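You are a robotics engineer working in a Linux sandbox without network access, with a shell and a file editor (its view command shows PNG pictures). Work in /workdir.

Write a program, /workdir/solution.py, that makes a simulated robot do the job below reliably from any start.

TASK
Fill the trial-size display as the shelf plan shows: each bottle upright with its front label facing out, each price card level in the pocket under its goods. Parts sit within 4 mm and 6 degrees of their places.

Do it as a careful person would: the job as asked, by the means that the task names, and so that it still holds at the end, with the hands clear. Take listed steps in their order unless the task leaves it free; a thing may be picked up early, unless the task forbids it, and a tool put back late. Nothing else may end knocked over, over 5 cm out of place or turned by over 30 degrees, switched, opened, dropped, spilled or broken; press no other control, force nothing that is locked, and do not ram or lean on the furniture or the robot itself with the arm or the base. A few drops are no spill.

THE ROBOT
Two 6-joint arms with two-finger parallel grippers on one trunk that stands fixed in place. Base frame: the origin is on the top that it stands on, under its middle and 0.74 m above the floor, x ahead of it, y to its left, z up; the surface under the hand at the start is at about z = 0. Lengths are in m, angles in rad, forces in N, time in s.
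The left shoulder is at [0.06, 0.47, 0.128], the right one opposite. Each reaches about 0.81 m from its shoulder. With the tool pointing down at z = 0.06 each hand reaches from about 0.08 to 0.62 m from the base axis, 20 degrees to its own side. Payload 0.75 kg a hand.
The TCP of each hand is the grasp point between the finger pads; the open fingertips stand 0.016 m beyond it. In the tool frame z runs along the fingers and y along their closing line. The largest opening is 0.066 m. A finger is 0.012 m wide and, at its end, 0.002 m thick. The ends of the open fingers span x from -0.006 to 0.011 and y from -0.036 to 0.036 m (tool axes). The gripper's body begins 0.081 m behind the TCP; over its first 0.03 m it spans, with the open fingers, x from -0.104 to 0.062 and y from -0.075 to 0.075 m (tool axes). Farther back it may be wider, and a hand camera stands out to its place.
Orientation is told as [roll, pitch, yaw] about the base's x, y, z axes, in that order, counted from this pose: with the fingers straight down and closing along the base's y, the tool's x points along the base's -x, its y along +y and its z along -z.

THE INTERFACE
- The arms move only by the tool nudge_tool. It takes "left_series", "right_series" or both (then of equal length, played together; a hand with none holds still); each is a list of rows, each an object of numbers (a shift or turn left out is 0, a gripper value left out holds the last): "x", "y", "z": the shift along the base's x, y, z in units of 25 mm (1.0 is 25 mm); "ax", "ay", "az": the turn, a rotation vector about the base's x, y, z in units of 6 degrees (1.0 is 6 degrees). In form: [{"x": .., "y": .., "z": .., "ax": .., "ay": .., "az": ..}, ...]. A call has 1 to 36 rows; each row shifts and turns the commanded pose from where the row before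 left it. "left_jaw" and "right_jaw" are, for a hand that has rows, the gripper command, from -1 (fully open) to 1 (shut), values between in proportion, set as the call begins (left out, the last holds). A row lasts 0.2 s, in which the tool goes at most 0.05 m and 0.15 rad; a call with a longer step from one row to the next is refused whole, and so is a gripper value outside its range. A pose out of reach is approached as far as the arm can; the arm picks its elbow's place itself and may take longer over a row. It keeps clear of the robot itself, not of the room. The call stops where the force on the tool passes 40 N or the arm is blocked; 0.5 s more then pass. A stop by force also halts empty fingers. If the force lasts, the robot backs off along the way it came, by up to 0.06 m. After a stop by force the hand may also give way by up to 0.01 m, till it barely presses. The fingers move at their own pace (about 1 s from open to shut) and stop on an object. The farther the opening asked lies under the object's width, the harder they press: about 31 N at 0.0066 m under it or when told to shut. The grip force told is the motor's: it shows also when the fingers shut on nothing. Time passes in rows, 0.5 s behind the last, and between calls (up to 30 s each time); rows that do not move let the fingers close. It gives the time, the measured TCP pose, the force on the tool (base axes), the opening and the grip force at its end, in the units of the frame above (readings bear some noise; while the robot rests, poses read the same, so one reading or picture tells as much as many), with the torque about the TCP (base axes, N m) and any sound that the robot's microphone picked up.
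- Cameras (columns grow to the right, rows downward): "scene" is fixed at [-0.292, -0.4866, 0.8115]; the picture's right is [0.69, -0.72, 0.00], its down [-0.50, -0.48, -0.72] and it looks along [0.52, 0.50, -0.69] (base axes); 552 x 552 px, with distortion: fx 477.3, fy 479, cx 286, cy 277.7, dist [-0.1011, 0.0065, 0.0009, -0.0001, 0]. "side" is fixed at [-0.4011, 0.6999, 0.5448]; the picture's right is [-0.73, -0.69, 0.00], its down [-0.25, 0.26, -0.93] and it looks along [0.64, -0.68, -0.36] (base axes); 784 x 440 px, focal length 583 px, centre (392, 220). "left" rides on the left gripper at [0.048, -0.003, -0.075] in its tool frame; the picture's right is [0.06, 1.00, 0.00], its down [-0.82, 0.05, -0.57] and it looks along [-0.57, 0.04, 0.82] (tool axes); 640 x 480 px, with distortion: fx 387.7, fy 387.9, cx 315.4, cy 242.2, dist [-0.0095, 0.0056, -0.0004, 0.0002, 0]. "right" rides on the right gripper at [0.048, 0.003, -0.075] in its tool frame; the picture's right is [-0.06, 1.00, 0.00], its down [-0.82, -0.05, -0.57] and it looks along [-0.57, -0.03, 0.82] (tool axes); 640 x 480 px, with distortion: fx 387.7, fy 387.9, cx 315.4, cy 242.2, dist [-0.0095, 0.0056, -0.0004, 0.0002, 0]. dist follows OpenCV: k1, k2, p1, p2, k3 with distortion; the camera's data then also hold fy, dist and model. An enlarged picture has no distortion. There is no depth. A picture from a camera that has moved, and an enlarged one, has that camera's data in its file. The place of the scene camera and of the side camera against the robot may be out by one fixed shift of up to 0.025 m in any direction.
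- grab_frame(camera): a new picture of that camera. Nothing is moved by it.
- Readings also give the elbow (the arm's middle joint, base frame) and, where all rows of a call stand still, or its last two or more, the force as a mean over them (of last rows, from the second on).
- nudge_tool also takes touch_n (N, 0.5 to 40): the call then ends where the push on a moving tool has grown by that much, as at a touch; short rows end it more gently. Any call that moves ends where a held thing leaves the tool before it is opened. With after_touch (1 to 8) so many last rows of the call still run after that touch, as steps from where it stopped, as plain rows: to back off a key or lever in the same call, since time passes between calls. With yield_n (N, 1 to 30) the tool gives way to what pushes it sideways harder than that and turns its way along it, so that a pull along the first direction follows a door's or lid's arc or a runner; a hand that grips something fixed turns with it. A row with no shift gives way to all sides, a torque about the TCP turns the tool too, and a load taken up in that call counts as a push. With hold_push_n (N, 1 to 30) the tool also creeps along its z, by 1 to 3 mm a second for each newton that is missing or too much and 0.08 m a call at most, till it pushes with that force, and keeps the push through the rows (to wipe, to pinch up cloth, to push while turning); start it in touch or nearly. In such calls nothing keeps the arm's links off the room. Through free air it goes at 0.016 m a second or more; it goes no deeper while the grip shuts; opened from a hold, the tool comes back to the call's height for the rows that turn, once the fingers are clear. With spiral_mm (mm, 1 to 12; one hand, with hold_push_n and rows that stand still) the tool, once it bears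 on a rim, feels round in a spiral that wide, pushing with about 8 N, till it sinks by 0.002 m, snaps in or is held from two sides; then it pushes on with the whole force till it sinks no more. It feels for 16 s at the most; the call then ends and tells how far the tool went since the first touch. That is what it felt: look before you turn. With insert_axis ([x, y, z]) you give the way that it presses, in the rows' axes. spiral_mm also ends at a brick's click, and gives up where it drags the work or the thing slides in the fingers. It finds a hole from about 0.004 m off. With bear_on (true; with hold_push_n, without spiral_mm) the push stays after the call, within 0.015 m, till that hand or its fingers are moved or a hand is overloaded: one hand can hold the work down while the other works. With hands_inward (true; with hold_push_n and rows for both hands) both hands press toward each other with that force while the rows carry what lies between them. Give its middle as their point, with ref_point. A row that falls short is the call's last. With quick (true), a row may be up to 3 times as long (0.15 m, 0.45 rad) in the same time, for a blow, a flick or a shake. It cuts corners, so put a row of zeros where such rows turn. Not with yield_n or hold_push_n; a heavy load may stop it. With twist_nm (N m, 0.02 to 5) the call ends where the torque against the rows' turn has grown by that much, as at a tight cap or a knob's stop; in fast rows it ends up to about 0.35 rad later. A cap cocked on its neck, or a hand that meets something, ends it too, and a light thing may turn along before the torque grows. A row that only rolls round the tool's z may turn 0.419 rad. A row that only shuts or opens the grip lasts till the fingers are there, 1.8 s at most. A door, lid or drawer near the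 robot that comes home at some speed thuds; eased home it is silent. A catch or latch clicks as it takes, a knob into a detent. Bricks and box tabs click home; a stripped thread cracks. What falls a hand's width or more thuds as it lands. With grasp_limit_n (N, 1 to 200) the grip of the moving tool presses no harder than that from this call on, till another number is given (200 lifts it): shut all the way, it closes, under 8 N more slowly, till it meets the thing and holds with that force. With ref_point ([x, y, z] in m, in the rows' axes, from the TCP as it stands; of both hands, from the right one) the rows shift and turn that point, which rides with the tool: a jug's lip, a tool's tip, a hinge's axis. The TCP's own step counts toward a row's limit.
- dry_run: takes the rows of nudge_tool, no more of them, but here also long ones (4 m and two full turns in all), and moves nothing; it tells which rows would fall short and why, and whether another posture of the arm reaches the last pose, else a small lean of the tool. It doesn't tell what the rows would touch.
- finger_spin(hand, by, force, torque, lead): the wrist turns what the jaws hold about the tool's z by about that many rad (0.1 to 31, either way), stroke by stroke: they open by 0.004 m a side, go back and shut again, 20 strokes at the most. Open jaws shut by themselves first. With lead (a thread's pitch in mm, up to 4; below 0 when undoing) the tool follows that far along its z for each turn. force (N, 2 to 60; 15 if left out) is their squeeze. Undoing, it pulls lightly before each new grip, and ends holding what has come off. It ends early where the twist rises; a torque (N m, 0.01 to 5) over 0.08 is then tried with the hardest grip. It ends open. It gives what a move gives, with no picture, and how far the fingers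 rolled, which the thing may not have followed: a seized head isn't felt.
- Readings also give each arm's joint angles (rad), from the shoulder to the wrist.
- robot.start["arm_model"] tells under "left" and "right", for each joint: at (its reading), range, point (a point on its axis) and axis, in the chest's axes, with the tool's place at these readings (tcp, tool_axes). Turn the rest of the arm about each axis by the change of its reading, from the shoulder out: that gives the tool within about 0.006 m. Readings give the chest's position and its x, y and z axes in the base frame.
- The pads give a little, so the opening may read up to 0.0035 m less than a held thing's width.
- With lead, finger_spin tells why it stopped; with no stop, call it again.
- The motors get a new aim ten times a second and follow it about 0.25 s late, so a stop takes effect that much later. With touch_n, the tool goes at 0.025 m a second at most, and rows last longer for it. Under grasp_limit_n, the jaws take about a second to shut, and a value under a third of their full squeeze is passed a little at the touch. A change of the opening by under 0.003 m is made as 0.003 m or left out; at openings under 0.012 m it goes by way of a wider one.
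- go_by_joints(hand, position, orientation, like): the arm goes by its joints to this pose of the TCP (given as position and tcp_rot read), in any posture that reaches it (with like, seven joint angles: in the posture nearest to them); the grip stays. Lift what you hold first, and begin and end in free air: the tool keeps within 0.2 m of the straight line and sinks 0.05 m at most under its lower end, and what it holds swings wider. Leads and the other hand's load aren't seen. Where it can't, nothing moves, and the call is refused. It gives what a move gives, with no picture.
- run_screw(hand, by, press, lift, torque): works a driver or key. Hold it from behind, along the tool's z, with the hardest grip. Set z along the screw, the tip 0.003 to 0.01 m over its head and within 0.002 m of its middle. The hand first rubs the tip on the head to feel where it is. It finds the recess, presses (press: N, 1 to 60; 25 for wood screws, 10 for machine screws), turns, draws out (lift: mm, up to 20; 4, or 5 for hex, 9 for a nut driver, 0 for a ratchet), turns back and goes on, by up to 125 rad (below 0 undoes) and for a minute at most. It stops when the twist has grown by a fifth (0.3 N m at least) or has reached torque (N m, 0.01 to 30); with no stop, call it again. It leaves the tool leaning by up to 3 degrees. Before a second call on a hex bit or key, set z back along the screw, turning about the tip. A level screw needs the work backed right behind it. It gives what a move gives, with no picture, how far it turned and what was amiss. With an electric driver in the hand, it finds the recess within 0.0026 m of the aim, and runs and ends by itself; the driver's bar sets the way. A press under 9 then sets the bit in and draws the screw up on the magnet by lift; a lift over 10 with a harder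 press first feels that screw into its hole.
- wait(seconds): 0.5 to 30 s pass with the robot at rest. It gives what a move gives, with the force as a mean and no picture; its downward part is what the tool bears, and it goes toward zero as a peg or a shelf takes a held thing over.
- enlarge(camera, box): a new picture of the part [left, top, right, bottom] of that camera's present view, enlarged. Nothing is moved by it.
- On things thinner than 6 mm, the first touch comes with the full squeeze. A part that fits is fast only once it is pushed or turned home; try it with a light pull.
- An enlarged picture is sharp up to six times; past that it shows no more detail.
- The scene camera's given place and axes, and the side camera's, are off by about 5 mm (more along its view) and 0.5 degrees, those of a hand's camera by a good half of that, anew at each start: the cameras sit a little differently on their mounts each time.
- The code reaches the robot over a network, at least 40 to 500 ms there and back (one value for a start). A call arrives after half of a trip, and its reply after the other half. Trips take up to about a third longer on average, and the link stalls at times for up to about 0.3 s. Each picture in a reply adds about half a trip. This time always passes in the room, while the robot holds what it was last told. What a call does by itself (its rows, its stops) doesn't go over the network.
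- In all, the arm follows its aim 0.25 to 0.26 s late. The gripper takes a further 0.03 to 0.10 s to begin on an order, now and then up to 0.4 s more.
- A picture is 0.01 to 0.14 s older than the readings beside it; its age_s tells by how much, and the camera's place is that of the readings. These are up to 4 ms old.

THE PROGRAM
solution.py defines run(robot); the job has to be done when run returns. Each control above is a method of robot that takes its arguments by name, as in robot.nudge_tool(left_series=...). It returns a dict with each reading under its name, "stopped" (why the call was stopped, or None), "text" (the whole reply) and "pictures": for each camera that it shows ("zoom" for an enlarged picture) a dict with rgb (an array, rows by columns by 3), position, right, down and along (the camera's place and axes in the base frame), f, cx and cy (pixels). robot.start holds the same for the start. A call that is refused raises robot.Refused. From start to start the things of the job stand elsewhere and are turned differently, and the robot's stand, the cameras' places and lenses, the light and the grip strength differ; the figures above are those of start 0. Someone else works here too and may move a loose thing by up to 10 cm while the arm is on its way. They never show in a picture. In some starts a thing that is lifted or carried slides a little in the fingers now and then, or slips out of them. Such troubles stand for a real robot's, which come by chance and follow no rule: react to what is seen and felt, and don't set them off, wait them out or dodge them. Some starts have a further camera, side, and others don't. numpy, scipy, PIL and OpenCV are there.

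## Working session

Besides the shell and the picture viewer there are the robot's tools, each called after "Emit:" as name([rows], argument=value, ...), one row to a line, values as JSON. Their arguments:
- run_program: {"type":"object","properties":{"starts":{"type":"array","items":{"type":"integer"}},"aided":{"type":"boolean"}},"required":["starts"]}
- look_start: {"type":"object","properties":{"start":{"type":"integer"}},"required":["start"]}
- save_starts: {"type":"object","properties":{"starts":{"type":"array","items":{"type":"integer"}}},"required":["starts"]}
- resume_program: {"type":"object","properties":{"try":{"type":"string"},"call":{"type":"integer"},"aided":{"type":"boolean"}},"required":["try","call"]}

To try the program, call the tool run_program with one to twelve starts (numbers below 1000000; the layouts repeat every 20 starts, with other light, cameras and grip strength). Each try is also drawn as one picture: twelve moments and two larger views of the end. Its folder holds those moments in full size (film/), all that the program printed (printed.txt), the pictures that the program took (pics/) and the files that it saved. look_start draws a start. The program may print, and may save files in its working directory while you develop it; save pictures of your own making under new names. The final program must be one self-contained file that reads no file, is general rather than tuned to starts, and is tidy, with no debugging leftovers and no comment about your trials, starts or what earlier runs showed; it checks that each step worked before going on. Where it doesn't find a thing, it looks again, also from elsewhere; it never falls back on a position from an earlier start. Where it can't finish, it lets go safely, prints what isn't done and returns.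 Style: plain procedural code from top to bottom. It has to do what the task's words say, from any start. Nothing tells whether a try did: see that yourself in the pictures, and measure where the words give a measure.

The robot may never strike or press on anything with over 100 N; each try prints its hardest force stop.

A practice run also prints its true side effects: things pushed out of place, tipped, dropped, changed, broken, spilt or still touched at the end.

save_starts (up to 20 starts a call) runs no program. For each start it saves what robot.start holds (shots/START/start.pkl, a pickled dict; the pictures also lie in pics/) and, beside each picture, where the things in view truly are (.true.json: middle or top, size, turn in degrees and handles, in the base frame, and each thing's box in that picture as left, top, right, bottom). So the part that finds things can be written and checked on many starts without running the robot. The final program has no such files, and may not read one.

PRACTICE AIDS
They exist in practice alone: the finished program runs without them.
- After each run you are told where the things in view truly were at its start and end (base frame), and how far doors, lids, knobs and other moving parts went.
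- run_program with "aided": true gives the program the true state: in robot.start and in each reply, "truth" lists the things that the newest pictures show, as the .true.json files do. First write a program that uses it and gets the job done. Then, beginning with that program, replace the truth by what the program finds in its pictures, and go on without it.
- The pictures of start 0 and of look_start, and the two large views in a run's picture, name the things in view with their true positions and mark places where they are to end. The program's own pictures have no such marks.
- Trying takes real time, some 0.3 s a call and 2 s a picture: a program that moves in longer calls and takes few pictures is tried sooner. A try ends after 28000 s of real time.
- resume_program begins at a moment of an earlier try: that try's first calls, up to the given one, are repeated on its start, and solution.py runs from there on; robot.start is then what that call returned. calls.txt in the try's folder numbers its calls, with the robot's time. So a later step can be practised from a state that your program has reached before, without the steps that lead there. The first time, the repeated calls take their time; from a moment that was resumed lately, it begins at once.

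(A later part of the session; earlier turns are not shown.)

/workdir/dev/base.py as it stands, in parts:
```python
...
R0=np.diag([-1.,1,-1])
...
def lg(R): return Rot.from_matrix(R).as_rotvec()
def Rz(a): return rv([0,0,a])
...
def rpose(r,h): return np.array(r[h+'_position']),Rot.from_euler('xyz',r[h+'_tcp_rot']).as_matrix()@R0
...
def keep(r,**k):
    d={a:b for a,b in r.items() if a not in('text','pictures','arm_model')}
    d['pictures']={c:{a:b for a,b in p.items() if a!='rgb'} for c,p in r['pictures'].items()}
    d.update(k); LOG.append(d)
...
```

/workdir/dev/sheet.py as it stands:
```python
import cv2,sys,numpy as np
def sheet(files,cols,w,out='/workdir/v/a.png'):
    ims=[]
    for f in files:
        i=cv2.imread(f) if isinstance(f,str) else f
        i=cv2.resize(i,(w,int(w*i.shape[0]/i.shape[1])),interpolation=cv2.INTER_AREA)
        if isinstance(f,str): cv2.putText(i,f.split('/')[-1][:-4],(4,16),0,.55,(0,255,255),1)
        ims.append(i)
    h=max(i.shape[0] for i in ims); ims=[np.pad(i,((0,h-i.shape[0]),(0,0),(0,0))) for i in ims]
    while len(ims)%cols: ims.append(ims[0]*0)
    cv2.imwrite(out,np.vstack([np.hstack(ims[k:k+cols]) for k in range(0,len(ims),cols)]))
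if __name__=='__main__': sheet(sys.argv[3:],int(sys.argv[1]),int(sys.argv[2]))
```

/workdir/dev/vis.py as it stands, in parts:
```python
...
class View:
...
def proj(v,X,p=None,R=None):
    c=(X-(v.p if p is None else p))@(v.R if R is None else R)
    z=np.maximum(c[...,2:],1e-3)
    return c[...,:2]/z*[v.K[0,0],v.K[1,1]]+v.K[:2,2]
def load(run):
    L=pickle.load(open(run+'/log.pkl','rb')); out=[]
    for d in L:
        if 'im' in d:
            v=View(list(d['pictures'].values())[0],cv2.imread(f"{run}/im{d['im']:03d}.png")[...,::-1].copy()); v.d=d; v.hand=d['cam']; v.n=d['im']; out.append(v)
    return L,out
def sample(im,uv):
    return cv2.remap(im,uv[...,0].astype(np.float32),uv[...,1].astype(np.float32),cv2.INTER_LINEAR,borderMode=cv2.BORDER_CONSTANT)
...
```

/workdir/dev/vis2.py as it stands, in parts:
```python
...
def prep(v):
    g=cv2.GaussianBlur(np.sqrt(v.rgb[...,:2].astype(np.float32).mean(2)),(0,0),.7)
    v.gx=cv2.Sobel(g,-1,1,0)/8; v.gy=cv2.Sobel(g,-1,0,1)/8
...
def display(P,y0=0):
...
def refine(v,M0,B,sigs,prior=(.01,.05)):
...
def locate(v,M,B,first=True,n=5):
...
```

View /workdir/start0/pics/000_scene.png

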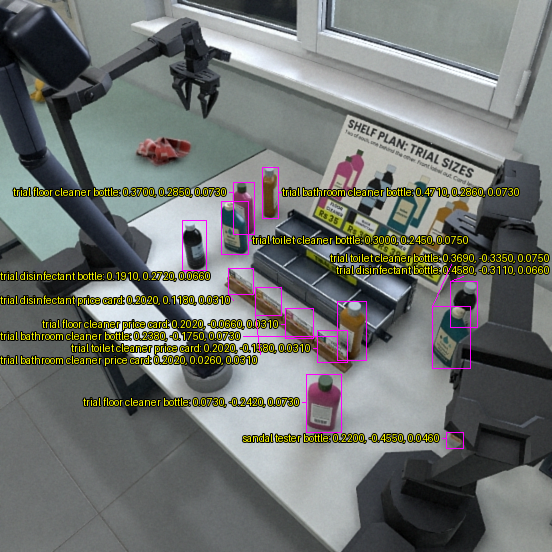

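```bash
cd /workdir; python3 - <<'E'
import pickle
for s in (8,18,6,10):
    L=pickle.load(open(f'runs/007_start{s}/log.pkl','rb'))
    for d in L:
        if 'im' in d:
            t=d['tag']
            print(s,d['im'],d['cam'],(t['name'][6:14],t['centre'],t['yaw']) if isinstance(t,dict) else t) if s==8 else None
E
python3 dev/sheet.py 4 460 runs/007_start8/im0{03,04,05,06,07,08,09,10,13,14,15,16,17,18,19,20}.png
```

```text
8 1 scene 
8 2 scene display
8 3 scene ('floor cl', [0.195, -0.219, 0.073], -56.0)
8 4 scene ('floor cl', [0.385, 0.378, 0.073], 62.0)
8 5 scene ('disinfec', [0.235, 0.371, 0.066], 23.0)
8 6 scene ('disinfec', [0.515, -0.199, 0.066], -128.0)
8 7 scene ('toilet c', [0.365, -0.191, 0.075], -109.0)
8 8 scene ('toilet c', [0.309, 0.336, 0.075], -70.0)
8 9 scene ('bathroom', [0.276, -0.232, 0.073], 95.0)
8 10 scene ('bathroom', [0.569, 0.343, 0.073], -123.0)
8 11 side 
8 12 side display
8 13 side ('floor cl', [0.195, -0.219, 0.073], -56.0)
8 14 side ('floor cl', [0.385, 0.378, 0.073], 62.0)
8 15 side ('disinfec', [0.235, 0.371, 0.066], 23.0)
8 16 side ('disinfec', [0.515, -0.199, 0.066], -128.0)
8 17 side ('toilet c', [0.365, -0.191, 0.075], -109.0)
8 18 side ('toilet c', [0.309, 0.336, 0.075], -70.0)
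8 19 side ('bathroom', [0.276, -0.232, 0.073], 95.0)
8 20 side ('bathroom', [0.569, 0.343, 0.073], -123.0)
```

View /workdir/v/a.png

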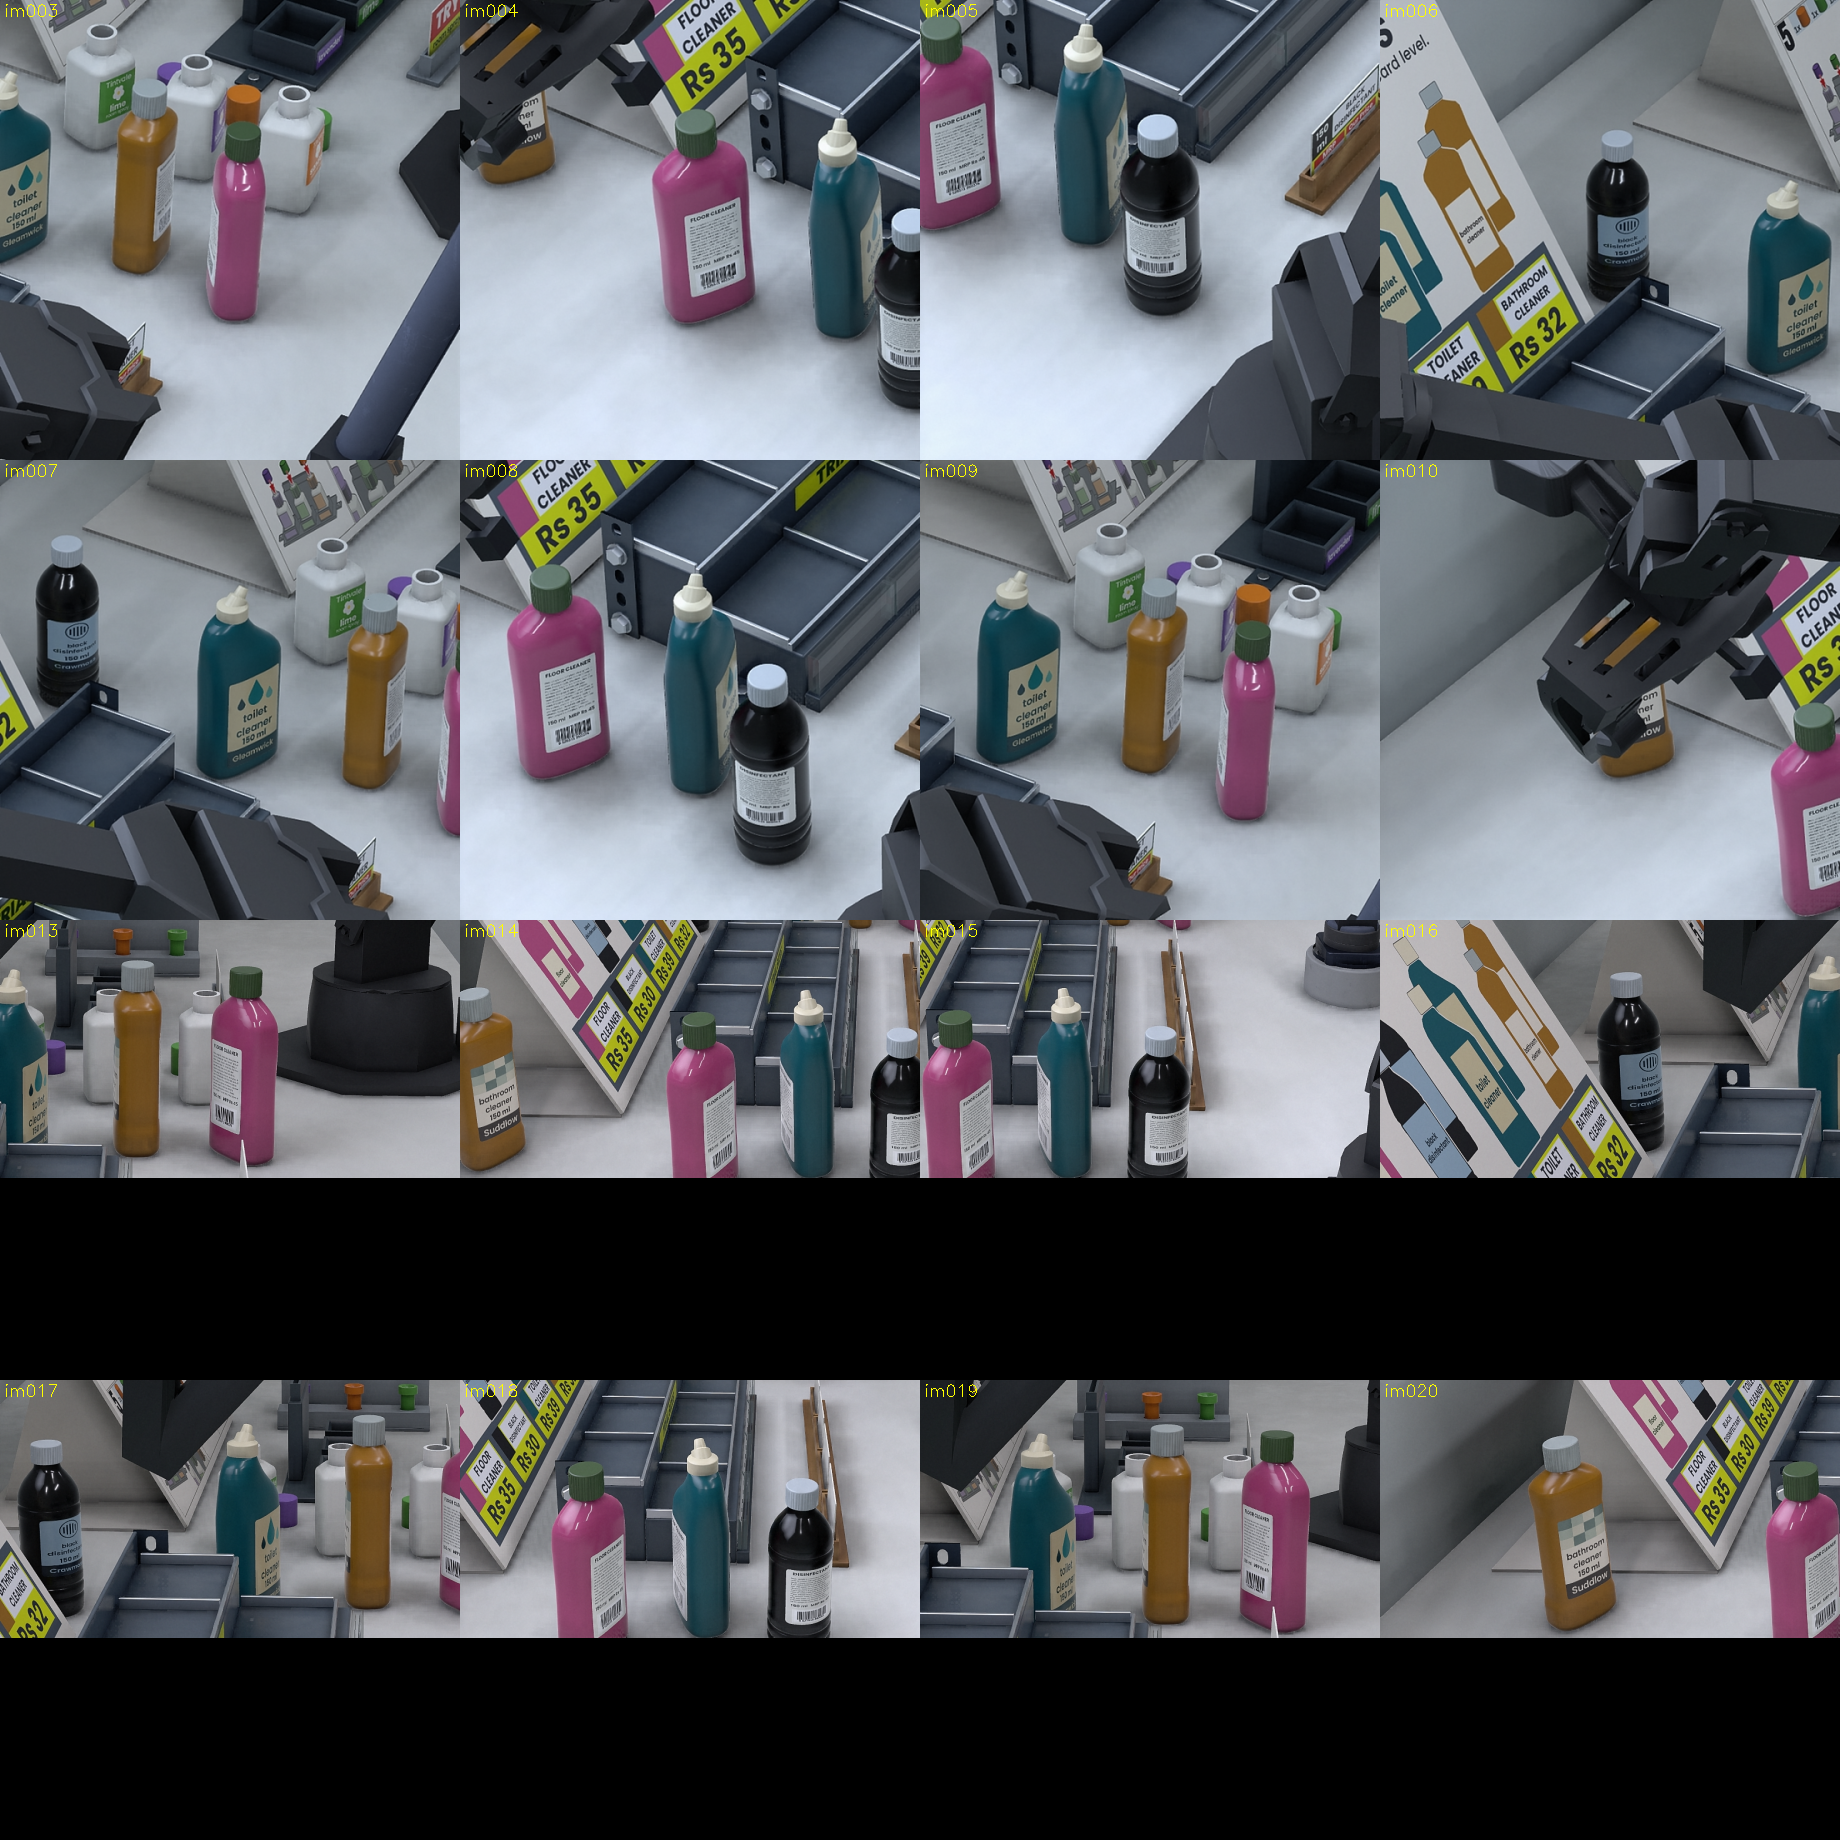

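```bash
cd /workdir/dev; cat > c7.py <<'E'
from vis2 import *
P=pickle.load(open('fit3.pkl','rb'))[0]; print({k:round(v,1) for k,v in P.items()})
out={}
for s in (8,18,6,10):
    L,V=load(f'../runs/007_start{s}')
    tr=[t for d in L for t in d.get('truth',[])]
    y0=np.mean([v for v in {t['name']:t['centre'][1] for t in tr if 'price card' in t['name']}.values()])
    M,B=display(P,y0)
    for cam in ('scene','side'):
        vs=[v for v in V if v.hand==cam]; f,z=vs[0],vs[1]
        prep(f);prep(z)
        locate(f,M,B)
        dR=f.R@f.R0.T; z.p=f.p.copy(); z.R=dR@z.R0
        q=refine(z,M,B,[4,3,2,1.5,1,1])
        dR=z.R@z.R0.T
        print(s,cam,y0,round(f.q,2),round(q,2),np.round((z.p-z.p0)*1e3,1),np.round(np.degrees(lg(dR)),2), np.abs(z.R0-f.R0).max().round(4),z.K[0,0]/f.K[0,0])
        out[s,cam]=(z.p,dR)
pickle.dump(out,open('c7.pkl','wb'))
E
python3 c7.py; cd ..; python3 - <<'E'
import pickle,numpy as np
for s in (0,1,5,11,17):
    d=pickle.load(open(f'shots/{s}/start.pkl','rb'))
    print(s,d['chest position'],d['chest axes'][0],d['left_position'],d['right_position'],d['arm_model']['left']['joints'][0] if isinstance(d['arm_model']['left'],dict) and 'joints' in d['arm_model']['left'] else list(d['arm_model']['left'])[:4])
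E
```

```text
{'xl': np.float64(274.4), 'zl': np.float64(11.3), 'xb': 285.5, 'z1': 41.0, 'xr': np.float64(293.9), 't': np.float64(2.7), 'zr': np.float64(47.0), 'zd': np.float64(48.8), 'x2': 362.4, 'xr2': np.float64(362.8), 'dz': np.float64(30.2), 'x3': np.float64(430.9), 'z3': np.float64(94.3), 'W': np.float64(181.0), 'ys': np.float64(179.9), 'ly': np.float64(75.3), 'lz0': np.float64(51.3), 'lz1': np.float64(70.7), 'pit': 90.0, 't3': 2.0}
8 scene 0.08 0.57 0.73 [ 3.4 14.9  4.7] [ 0.2   0.18 -0.18] 0.0 5.0071501532175695
8 side 0.08 0.77 0.91 [ 5.3 11.3  7.6] [-0.24  0.24  0.29] 0.0 1.8535737921906021
18 scene 0.08 0.78 1.08 [ 5.5 10.1  9.7] [-0.7  -0.22 -0.11] 0.0 3.692084116943067
18 side 0.08 0.65 0.75 [ 5.5  5.3 10.8] [0.06 0.19 0.33] 0.0 1.9731965585704832
6 scene -0.020000000000000004 0.83 1.07 [-10.   13.2   8.5] [ 0.05 -0.63 -0.33] 0.0 3.38306529742298
6 side -0.020000000000000004 0.72 0.84 [-8.   7.7  7.5] [ 0.26 -0.12  0.2 ] 0.0 1.8535737921906021
10 scene 0.08 0.88 1.08 [-3.  10.9 11.3] [-0.17  0.14  0.02] 0.0 3.0932994062765053
10 side 0.08 0.7 0.85 [-7.7  0.2  6.1] [0.01 0.06 0.23] 0.0 1.9131369953673065
0 [0.0001, -0.0, 0.1279] [1.0, 0.0004, 0.0] [0.3962, 0.4696, 0.2843] [0.2939, -0.3599, 0.2901] ['at', 'range', 'point', 'axis']
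1 [-0.0, 0.0001, 0.1281] [1.0, 0.0, 0.0] [0.3009, 0.47, 0.325] [0.2739, -0.3169, 0.3579] ['at', 'range', 'point', 'axis']
5 [-0.0001, -0.0, 0.1281] [1.0, 0.0, 0.0] [0.319, 0.1511, 0.2517] [0.3458, -0.0736, 0.2503] ['at', 'range', 'point', 'axis']
11 [-0.0001, -0.0003, 0.128] [1.0, 0.0004, 0.0] [0.2767, 0.0806, 0.2714] [0.314, -0.1612, 0.2514] ['at', 'range', 'point', 'axis']
17 [-0.0002, 0.0, 0.128] [1.0, 0.0004, 0.0] [0.3043, 0.2871, 0.3165] [0.2857, -0.0358, 0.2509] ['at', 'range', 'point', 'axis']
```

```bash
cd /workdir/dev; cat > rect.py <<'E'
from vis2 import *
import sys
from sheet import sheet
C=pickle.load(open('c7.pkl','rb'))
def items():
    out=[]
    for s in (8,18,6,10):
        L,V=load(f'../runs/007_start{s}')
        for v in V:
            t=v.d['tag']
            if not isinstance(t,dict): continue
            p,dR=C[s,v.hand]; v.p=p.copy(); v.R=dR@v.R0
            v.kind=t['name'].split()[1]; v.c=np.array(t['centre'])*[1,1,0]; v.psi=np.radians(t['yaw']+90); v.s=s
            d=Rz(-v.psi)@(v.p-v.c-[0,0,.07]); v.az=np.degrees(np.arctan2(-d[1],-d[0])); v.el=np.degrees(np.arctan2(d[2],np.hypot(*d[:2]))); v.res=np.linalg.norm(d)/v.K[0,0]*1e3
            out.append(v)
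    return out
def rect(v,k=4,ang=None,off=0):
    a=v.psi+np.radians(v.az if ang is None else ang); f=np.array([np.cos(a),np.sin(a),0]); r=np.array([f[1],-f[0],0])
    U,Z=np.meshgrid(np.arange(-45,45,1/k),np.arange(165,-20,-1/k))
    X=v.c-f*off/1e3+U[...,None]*r/1e3+Z[...,None]*[0,0,1e-3]
    im=sample(v.rgb,proj(v,X))[...,::-1].copy(); im=(255*(im/255.)**.7).astype(np.uint8)
    for z in range(0,161,10):
        for u in range(-40,41,10): cv2.circle(im,((u+45)*k,(165-z)*k),1,(0,255,255),-1)
        cv2.putText(im,str(z),(0,(165-z)*k+4),0,.35,(0,0,255))
    cv2.putText(im,f'{v.s}/{v.n} az{v.az:.0f} el{v.el:.0f}',(30,14),0,.55,(0,0,255),2)
    return im
if __name__=='__main__':
    I=items()
    for k in ('floor','disinfectant','toilet','bathroom'):
        print(k,[(v.s,v.n,int(v.az),int(v.el),round(v.res,2)) for v in sorted(I,key=lambda v:v.az) if v.kind==k])
E
python3 rect.py
```

```text
floor [(18, 3, -167, 45, np.float64(0.43)), (6, 4, -159, 49, np.float64(0.4)), (10, 4, -145, 43, np.float64(0.42)), (8, 13, -127, 16, np.float64(0.44)), (18, 14, -120, 13, np.float64(0.43)), (6, 3, -109, 43, np.float64(0.39)), (8, 3, -99, 34, np.float64(0.59)), (10, 14, -97, 20, np.float64(0.44)), (6, 14, -64, 13, np.float64(0.44)), (18, 13, -48, 26, np.float64(0.45)), (10, 13, -46, 36, np.float64(0.45)), (6, 13, 40, 24, np.float64(0.44)), (8, 14, 130, 31, np.float64(0.47)), (18, 4, 149, 54, np.float64(0.38)), (8, 4, 158, 41, np.float64(0.51)), (10, 3, 175, 60, np.float64(0.42))]
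disinfectant [(10, 6, -178, 43, np.float64(0.43)), (8, 5, -167, 42, np.float64(0.49)), (10, 5, -96, 56, np.float64(0.41)), (10, 16, -78, 40, np.float64(0.46)), (18, 15, -68, 15, np.float64(0.44)), (10, 15, -51, 22, np.float64(0.44)), (8, 16, -39, 16, np.float64(0.44)), (8, 6, -19, 32, np.float64(0.61)), (6, 5, -8, 58, np.float64(0.38)), (6, 6, -7, 36, np.float64(0.45)), (18, 6, 95, 40, np.float64(0.47)), (6, 16, 102, 25, np.float64(0.48)), (6, 15, 107, 14, np.float64(0.43)), (8, 15, 154, 31, np.float64(0.46)), (18, 5, 171, 60, np.float64(0.36)), (18, 16, 178, 18, np.float64(0.49))]
toilet [(8, 18, -105, 30, np.float64(0.46)), (10, 17, -89, 36, np.float64(0.44)), (8, 8, -72, 41, np.float64(0.51)), (8, 17, -65, 17, np.float64(0.44)), (8, 7, -41, 34, np.float64(0.6)), (18, 8, -40, 56, np.float64(0.37)), (6, 8, -14, 51, np.float64(0.38)), (6, 7, -6, 39, np.float64(0.42)), (18, 7, 0, 41, np.float64(0.46)), (18, 18, 55, 13, np.float64(0.43)), (10, 8, 73, 48, np.float64(0.4)), (18, 17, 89, 20, np.float64(0.48)), (6, 18, 93, 14, np.float64(0.43)), (6, 17, 110, 23, np.float64(0.46)), (10, 18, 120, 21, np.float64(0.44)), (10, 7, 162, 50, np.float64(0.39))]
bathroom [(18, 19, -128, 21, np.float64(0.45)), (6, 19, -113, 26, np.float64(0.45)), (10, 19, -96, 38, np.float64(0.44)), (8, 20, -29, 27, np.float64(0.49)), (8, 10, -12, 38, np.float64(0.54)), (6, 10, 5, 47, np.float64(0.39)), (18, 10, 28, 48, np.float64(0.42)), (8, 19, 85, 16, np.float64(0.44)), (10, 10, 93, 42, np.float64(0.42)), (6, 20, 102, 14, np.float64(0.44)), (18, 20, 107, 12, np.float64(0.44)), (8, 9, 111, 34, np.float64(0.6)), (6, 9, 117, 39, np.float64(0.42)), (18, 9, 127, 45, np.float64(0.43)), (10, 9, 140, 53, np.float64(0.41)), (10, 20, 144, 21, np.float64(0.44))]
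```

```bash
cd /workdir/dev; python3 - <<'E'
from rect import *
I={(v.s,v.n):v for v in items()}
sel=[(6,13),(18,14),(10,14),(8,4),(18,16), (8,16),(18,7),(18,18),(18,17),(8,17)]
sheet([rect(I[k]) for k in sel],5,360)
E
```

```text
(no output)
```

View /workdir/v/a.png

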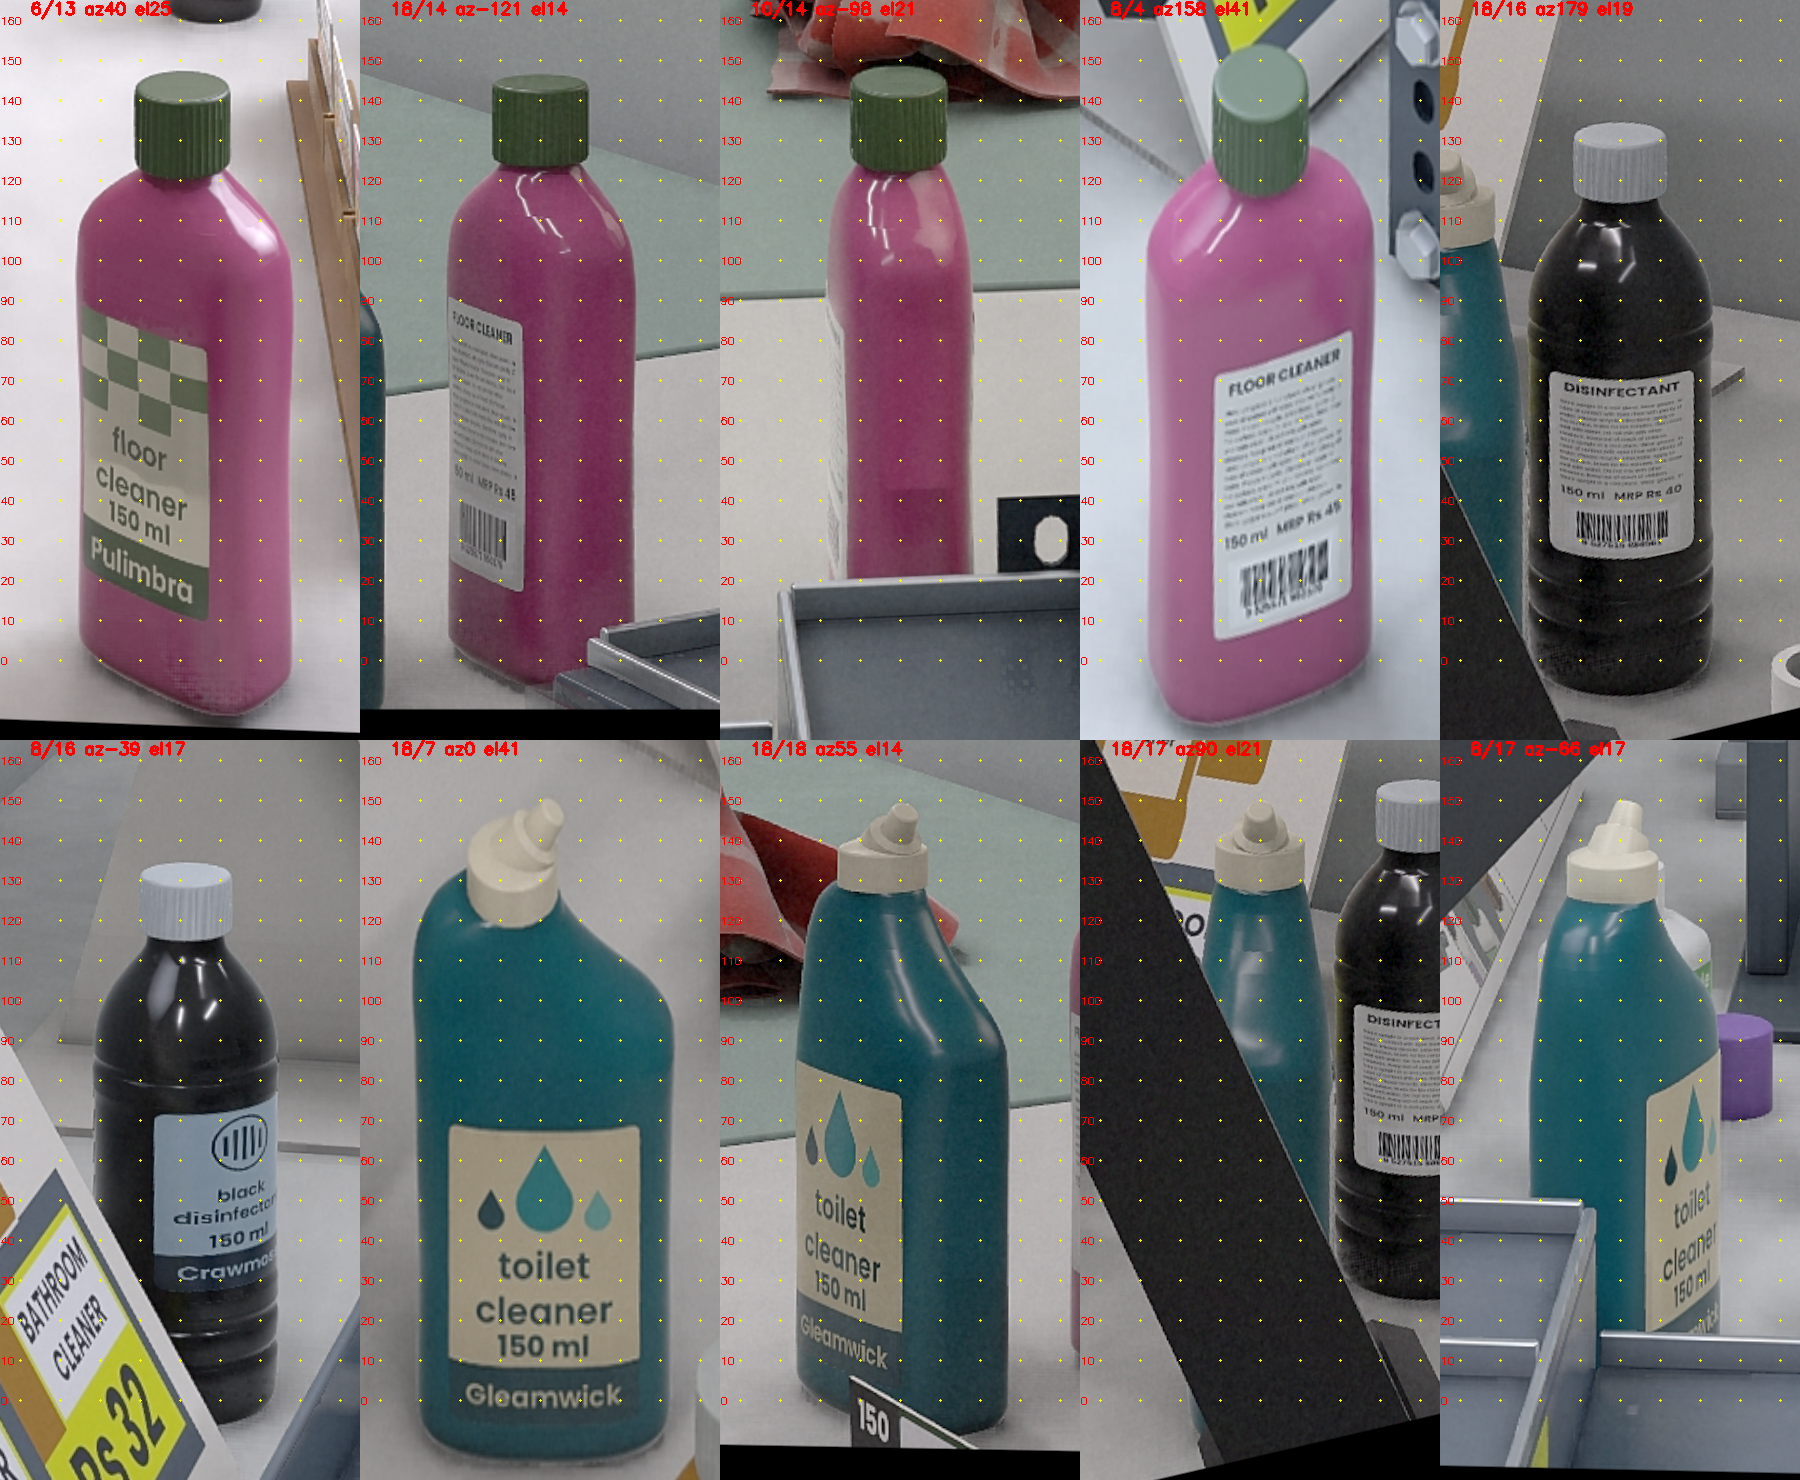

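```bash
cd /workdir/dev; python3 - <<'E'
from rect import *
I={(v.s,v.n):v for v in items()}
sel=[(8,20),(8,19),(18,20),(10,20),(6,10), (10,18),(10,7),(6,6),(6,15),(10,15)]
sheet([rect(I[k]) for k in sel],5,360)
E
```

```text
(no output)
```

View /workdir/v/a.png

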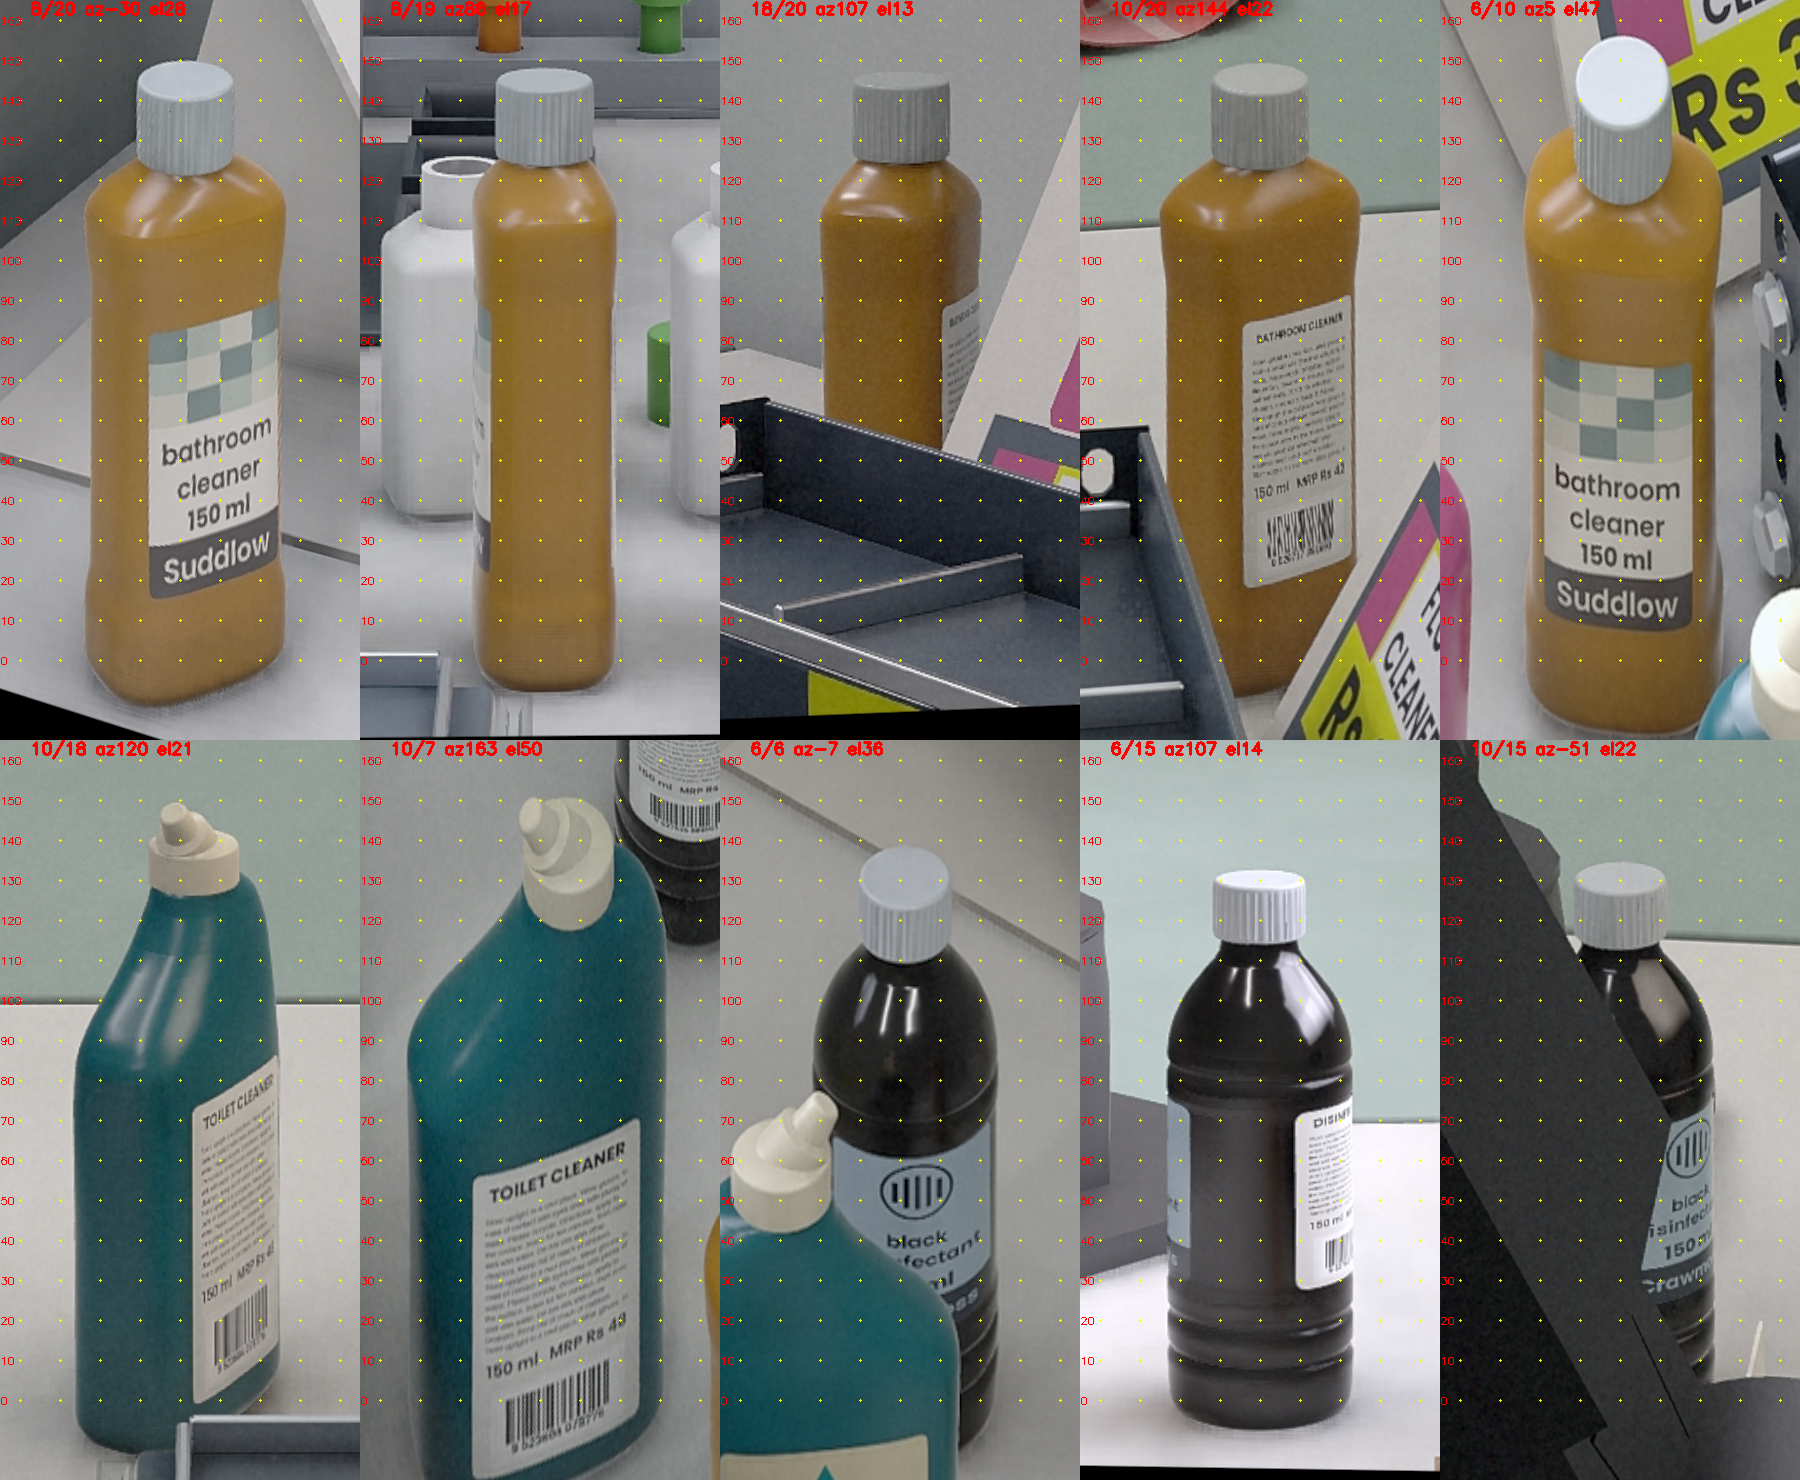

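```bash
cd /workdir/dev; python3 - <<'E'
from vis2 import *
from sheet import sheet
ims=[]
for s,h in ((0,'left'),(3,'left'),(8,'right')):
    d=pickle.load(open(f'../shots/{s}/start.pkl','rb')); pic=d['pictures'][h]
    v=View(pic,pic['rgb']); p,R=rpose(d,h); k=6
    for sg in (1,-1):
        Z,X=np.meshgrid(np.arange(-60,25,1/k),np.arange(25,-25,-1/k))
        Pt=np.stack([X,X*0+sg*33,Z],-1)/1e3
        im=sample(v.rgb,proj(v,p+Pt@R.T))[...,::-1].copy(); im=(255*(im/255.)**.5).astype(np.uint8)
        for z in range(-60,25,10):
            for x in range(-20,25,10): cv2.circle(im,((z+60)*k,(25-x)*k),1,(0,255,255),-1); cv2.putText(im,str(x),(0,(25-x)*k+4),0,.35,(0,0,255))
            cv2.putText(im,str(z),((z+60)*k-8,12),0,.35,(0,0,255))
        ims.append(im)
    ims.append((255*(cv2.resize(v.rgb[...,::-1],(510,383))/255.)**.5).astype(np.uint8))
sheet(ims,3,510)
E
```

```text
(no output)
```

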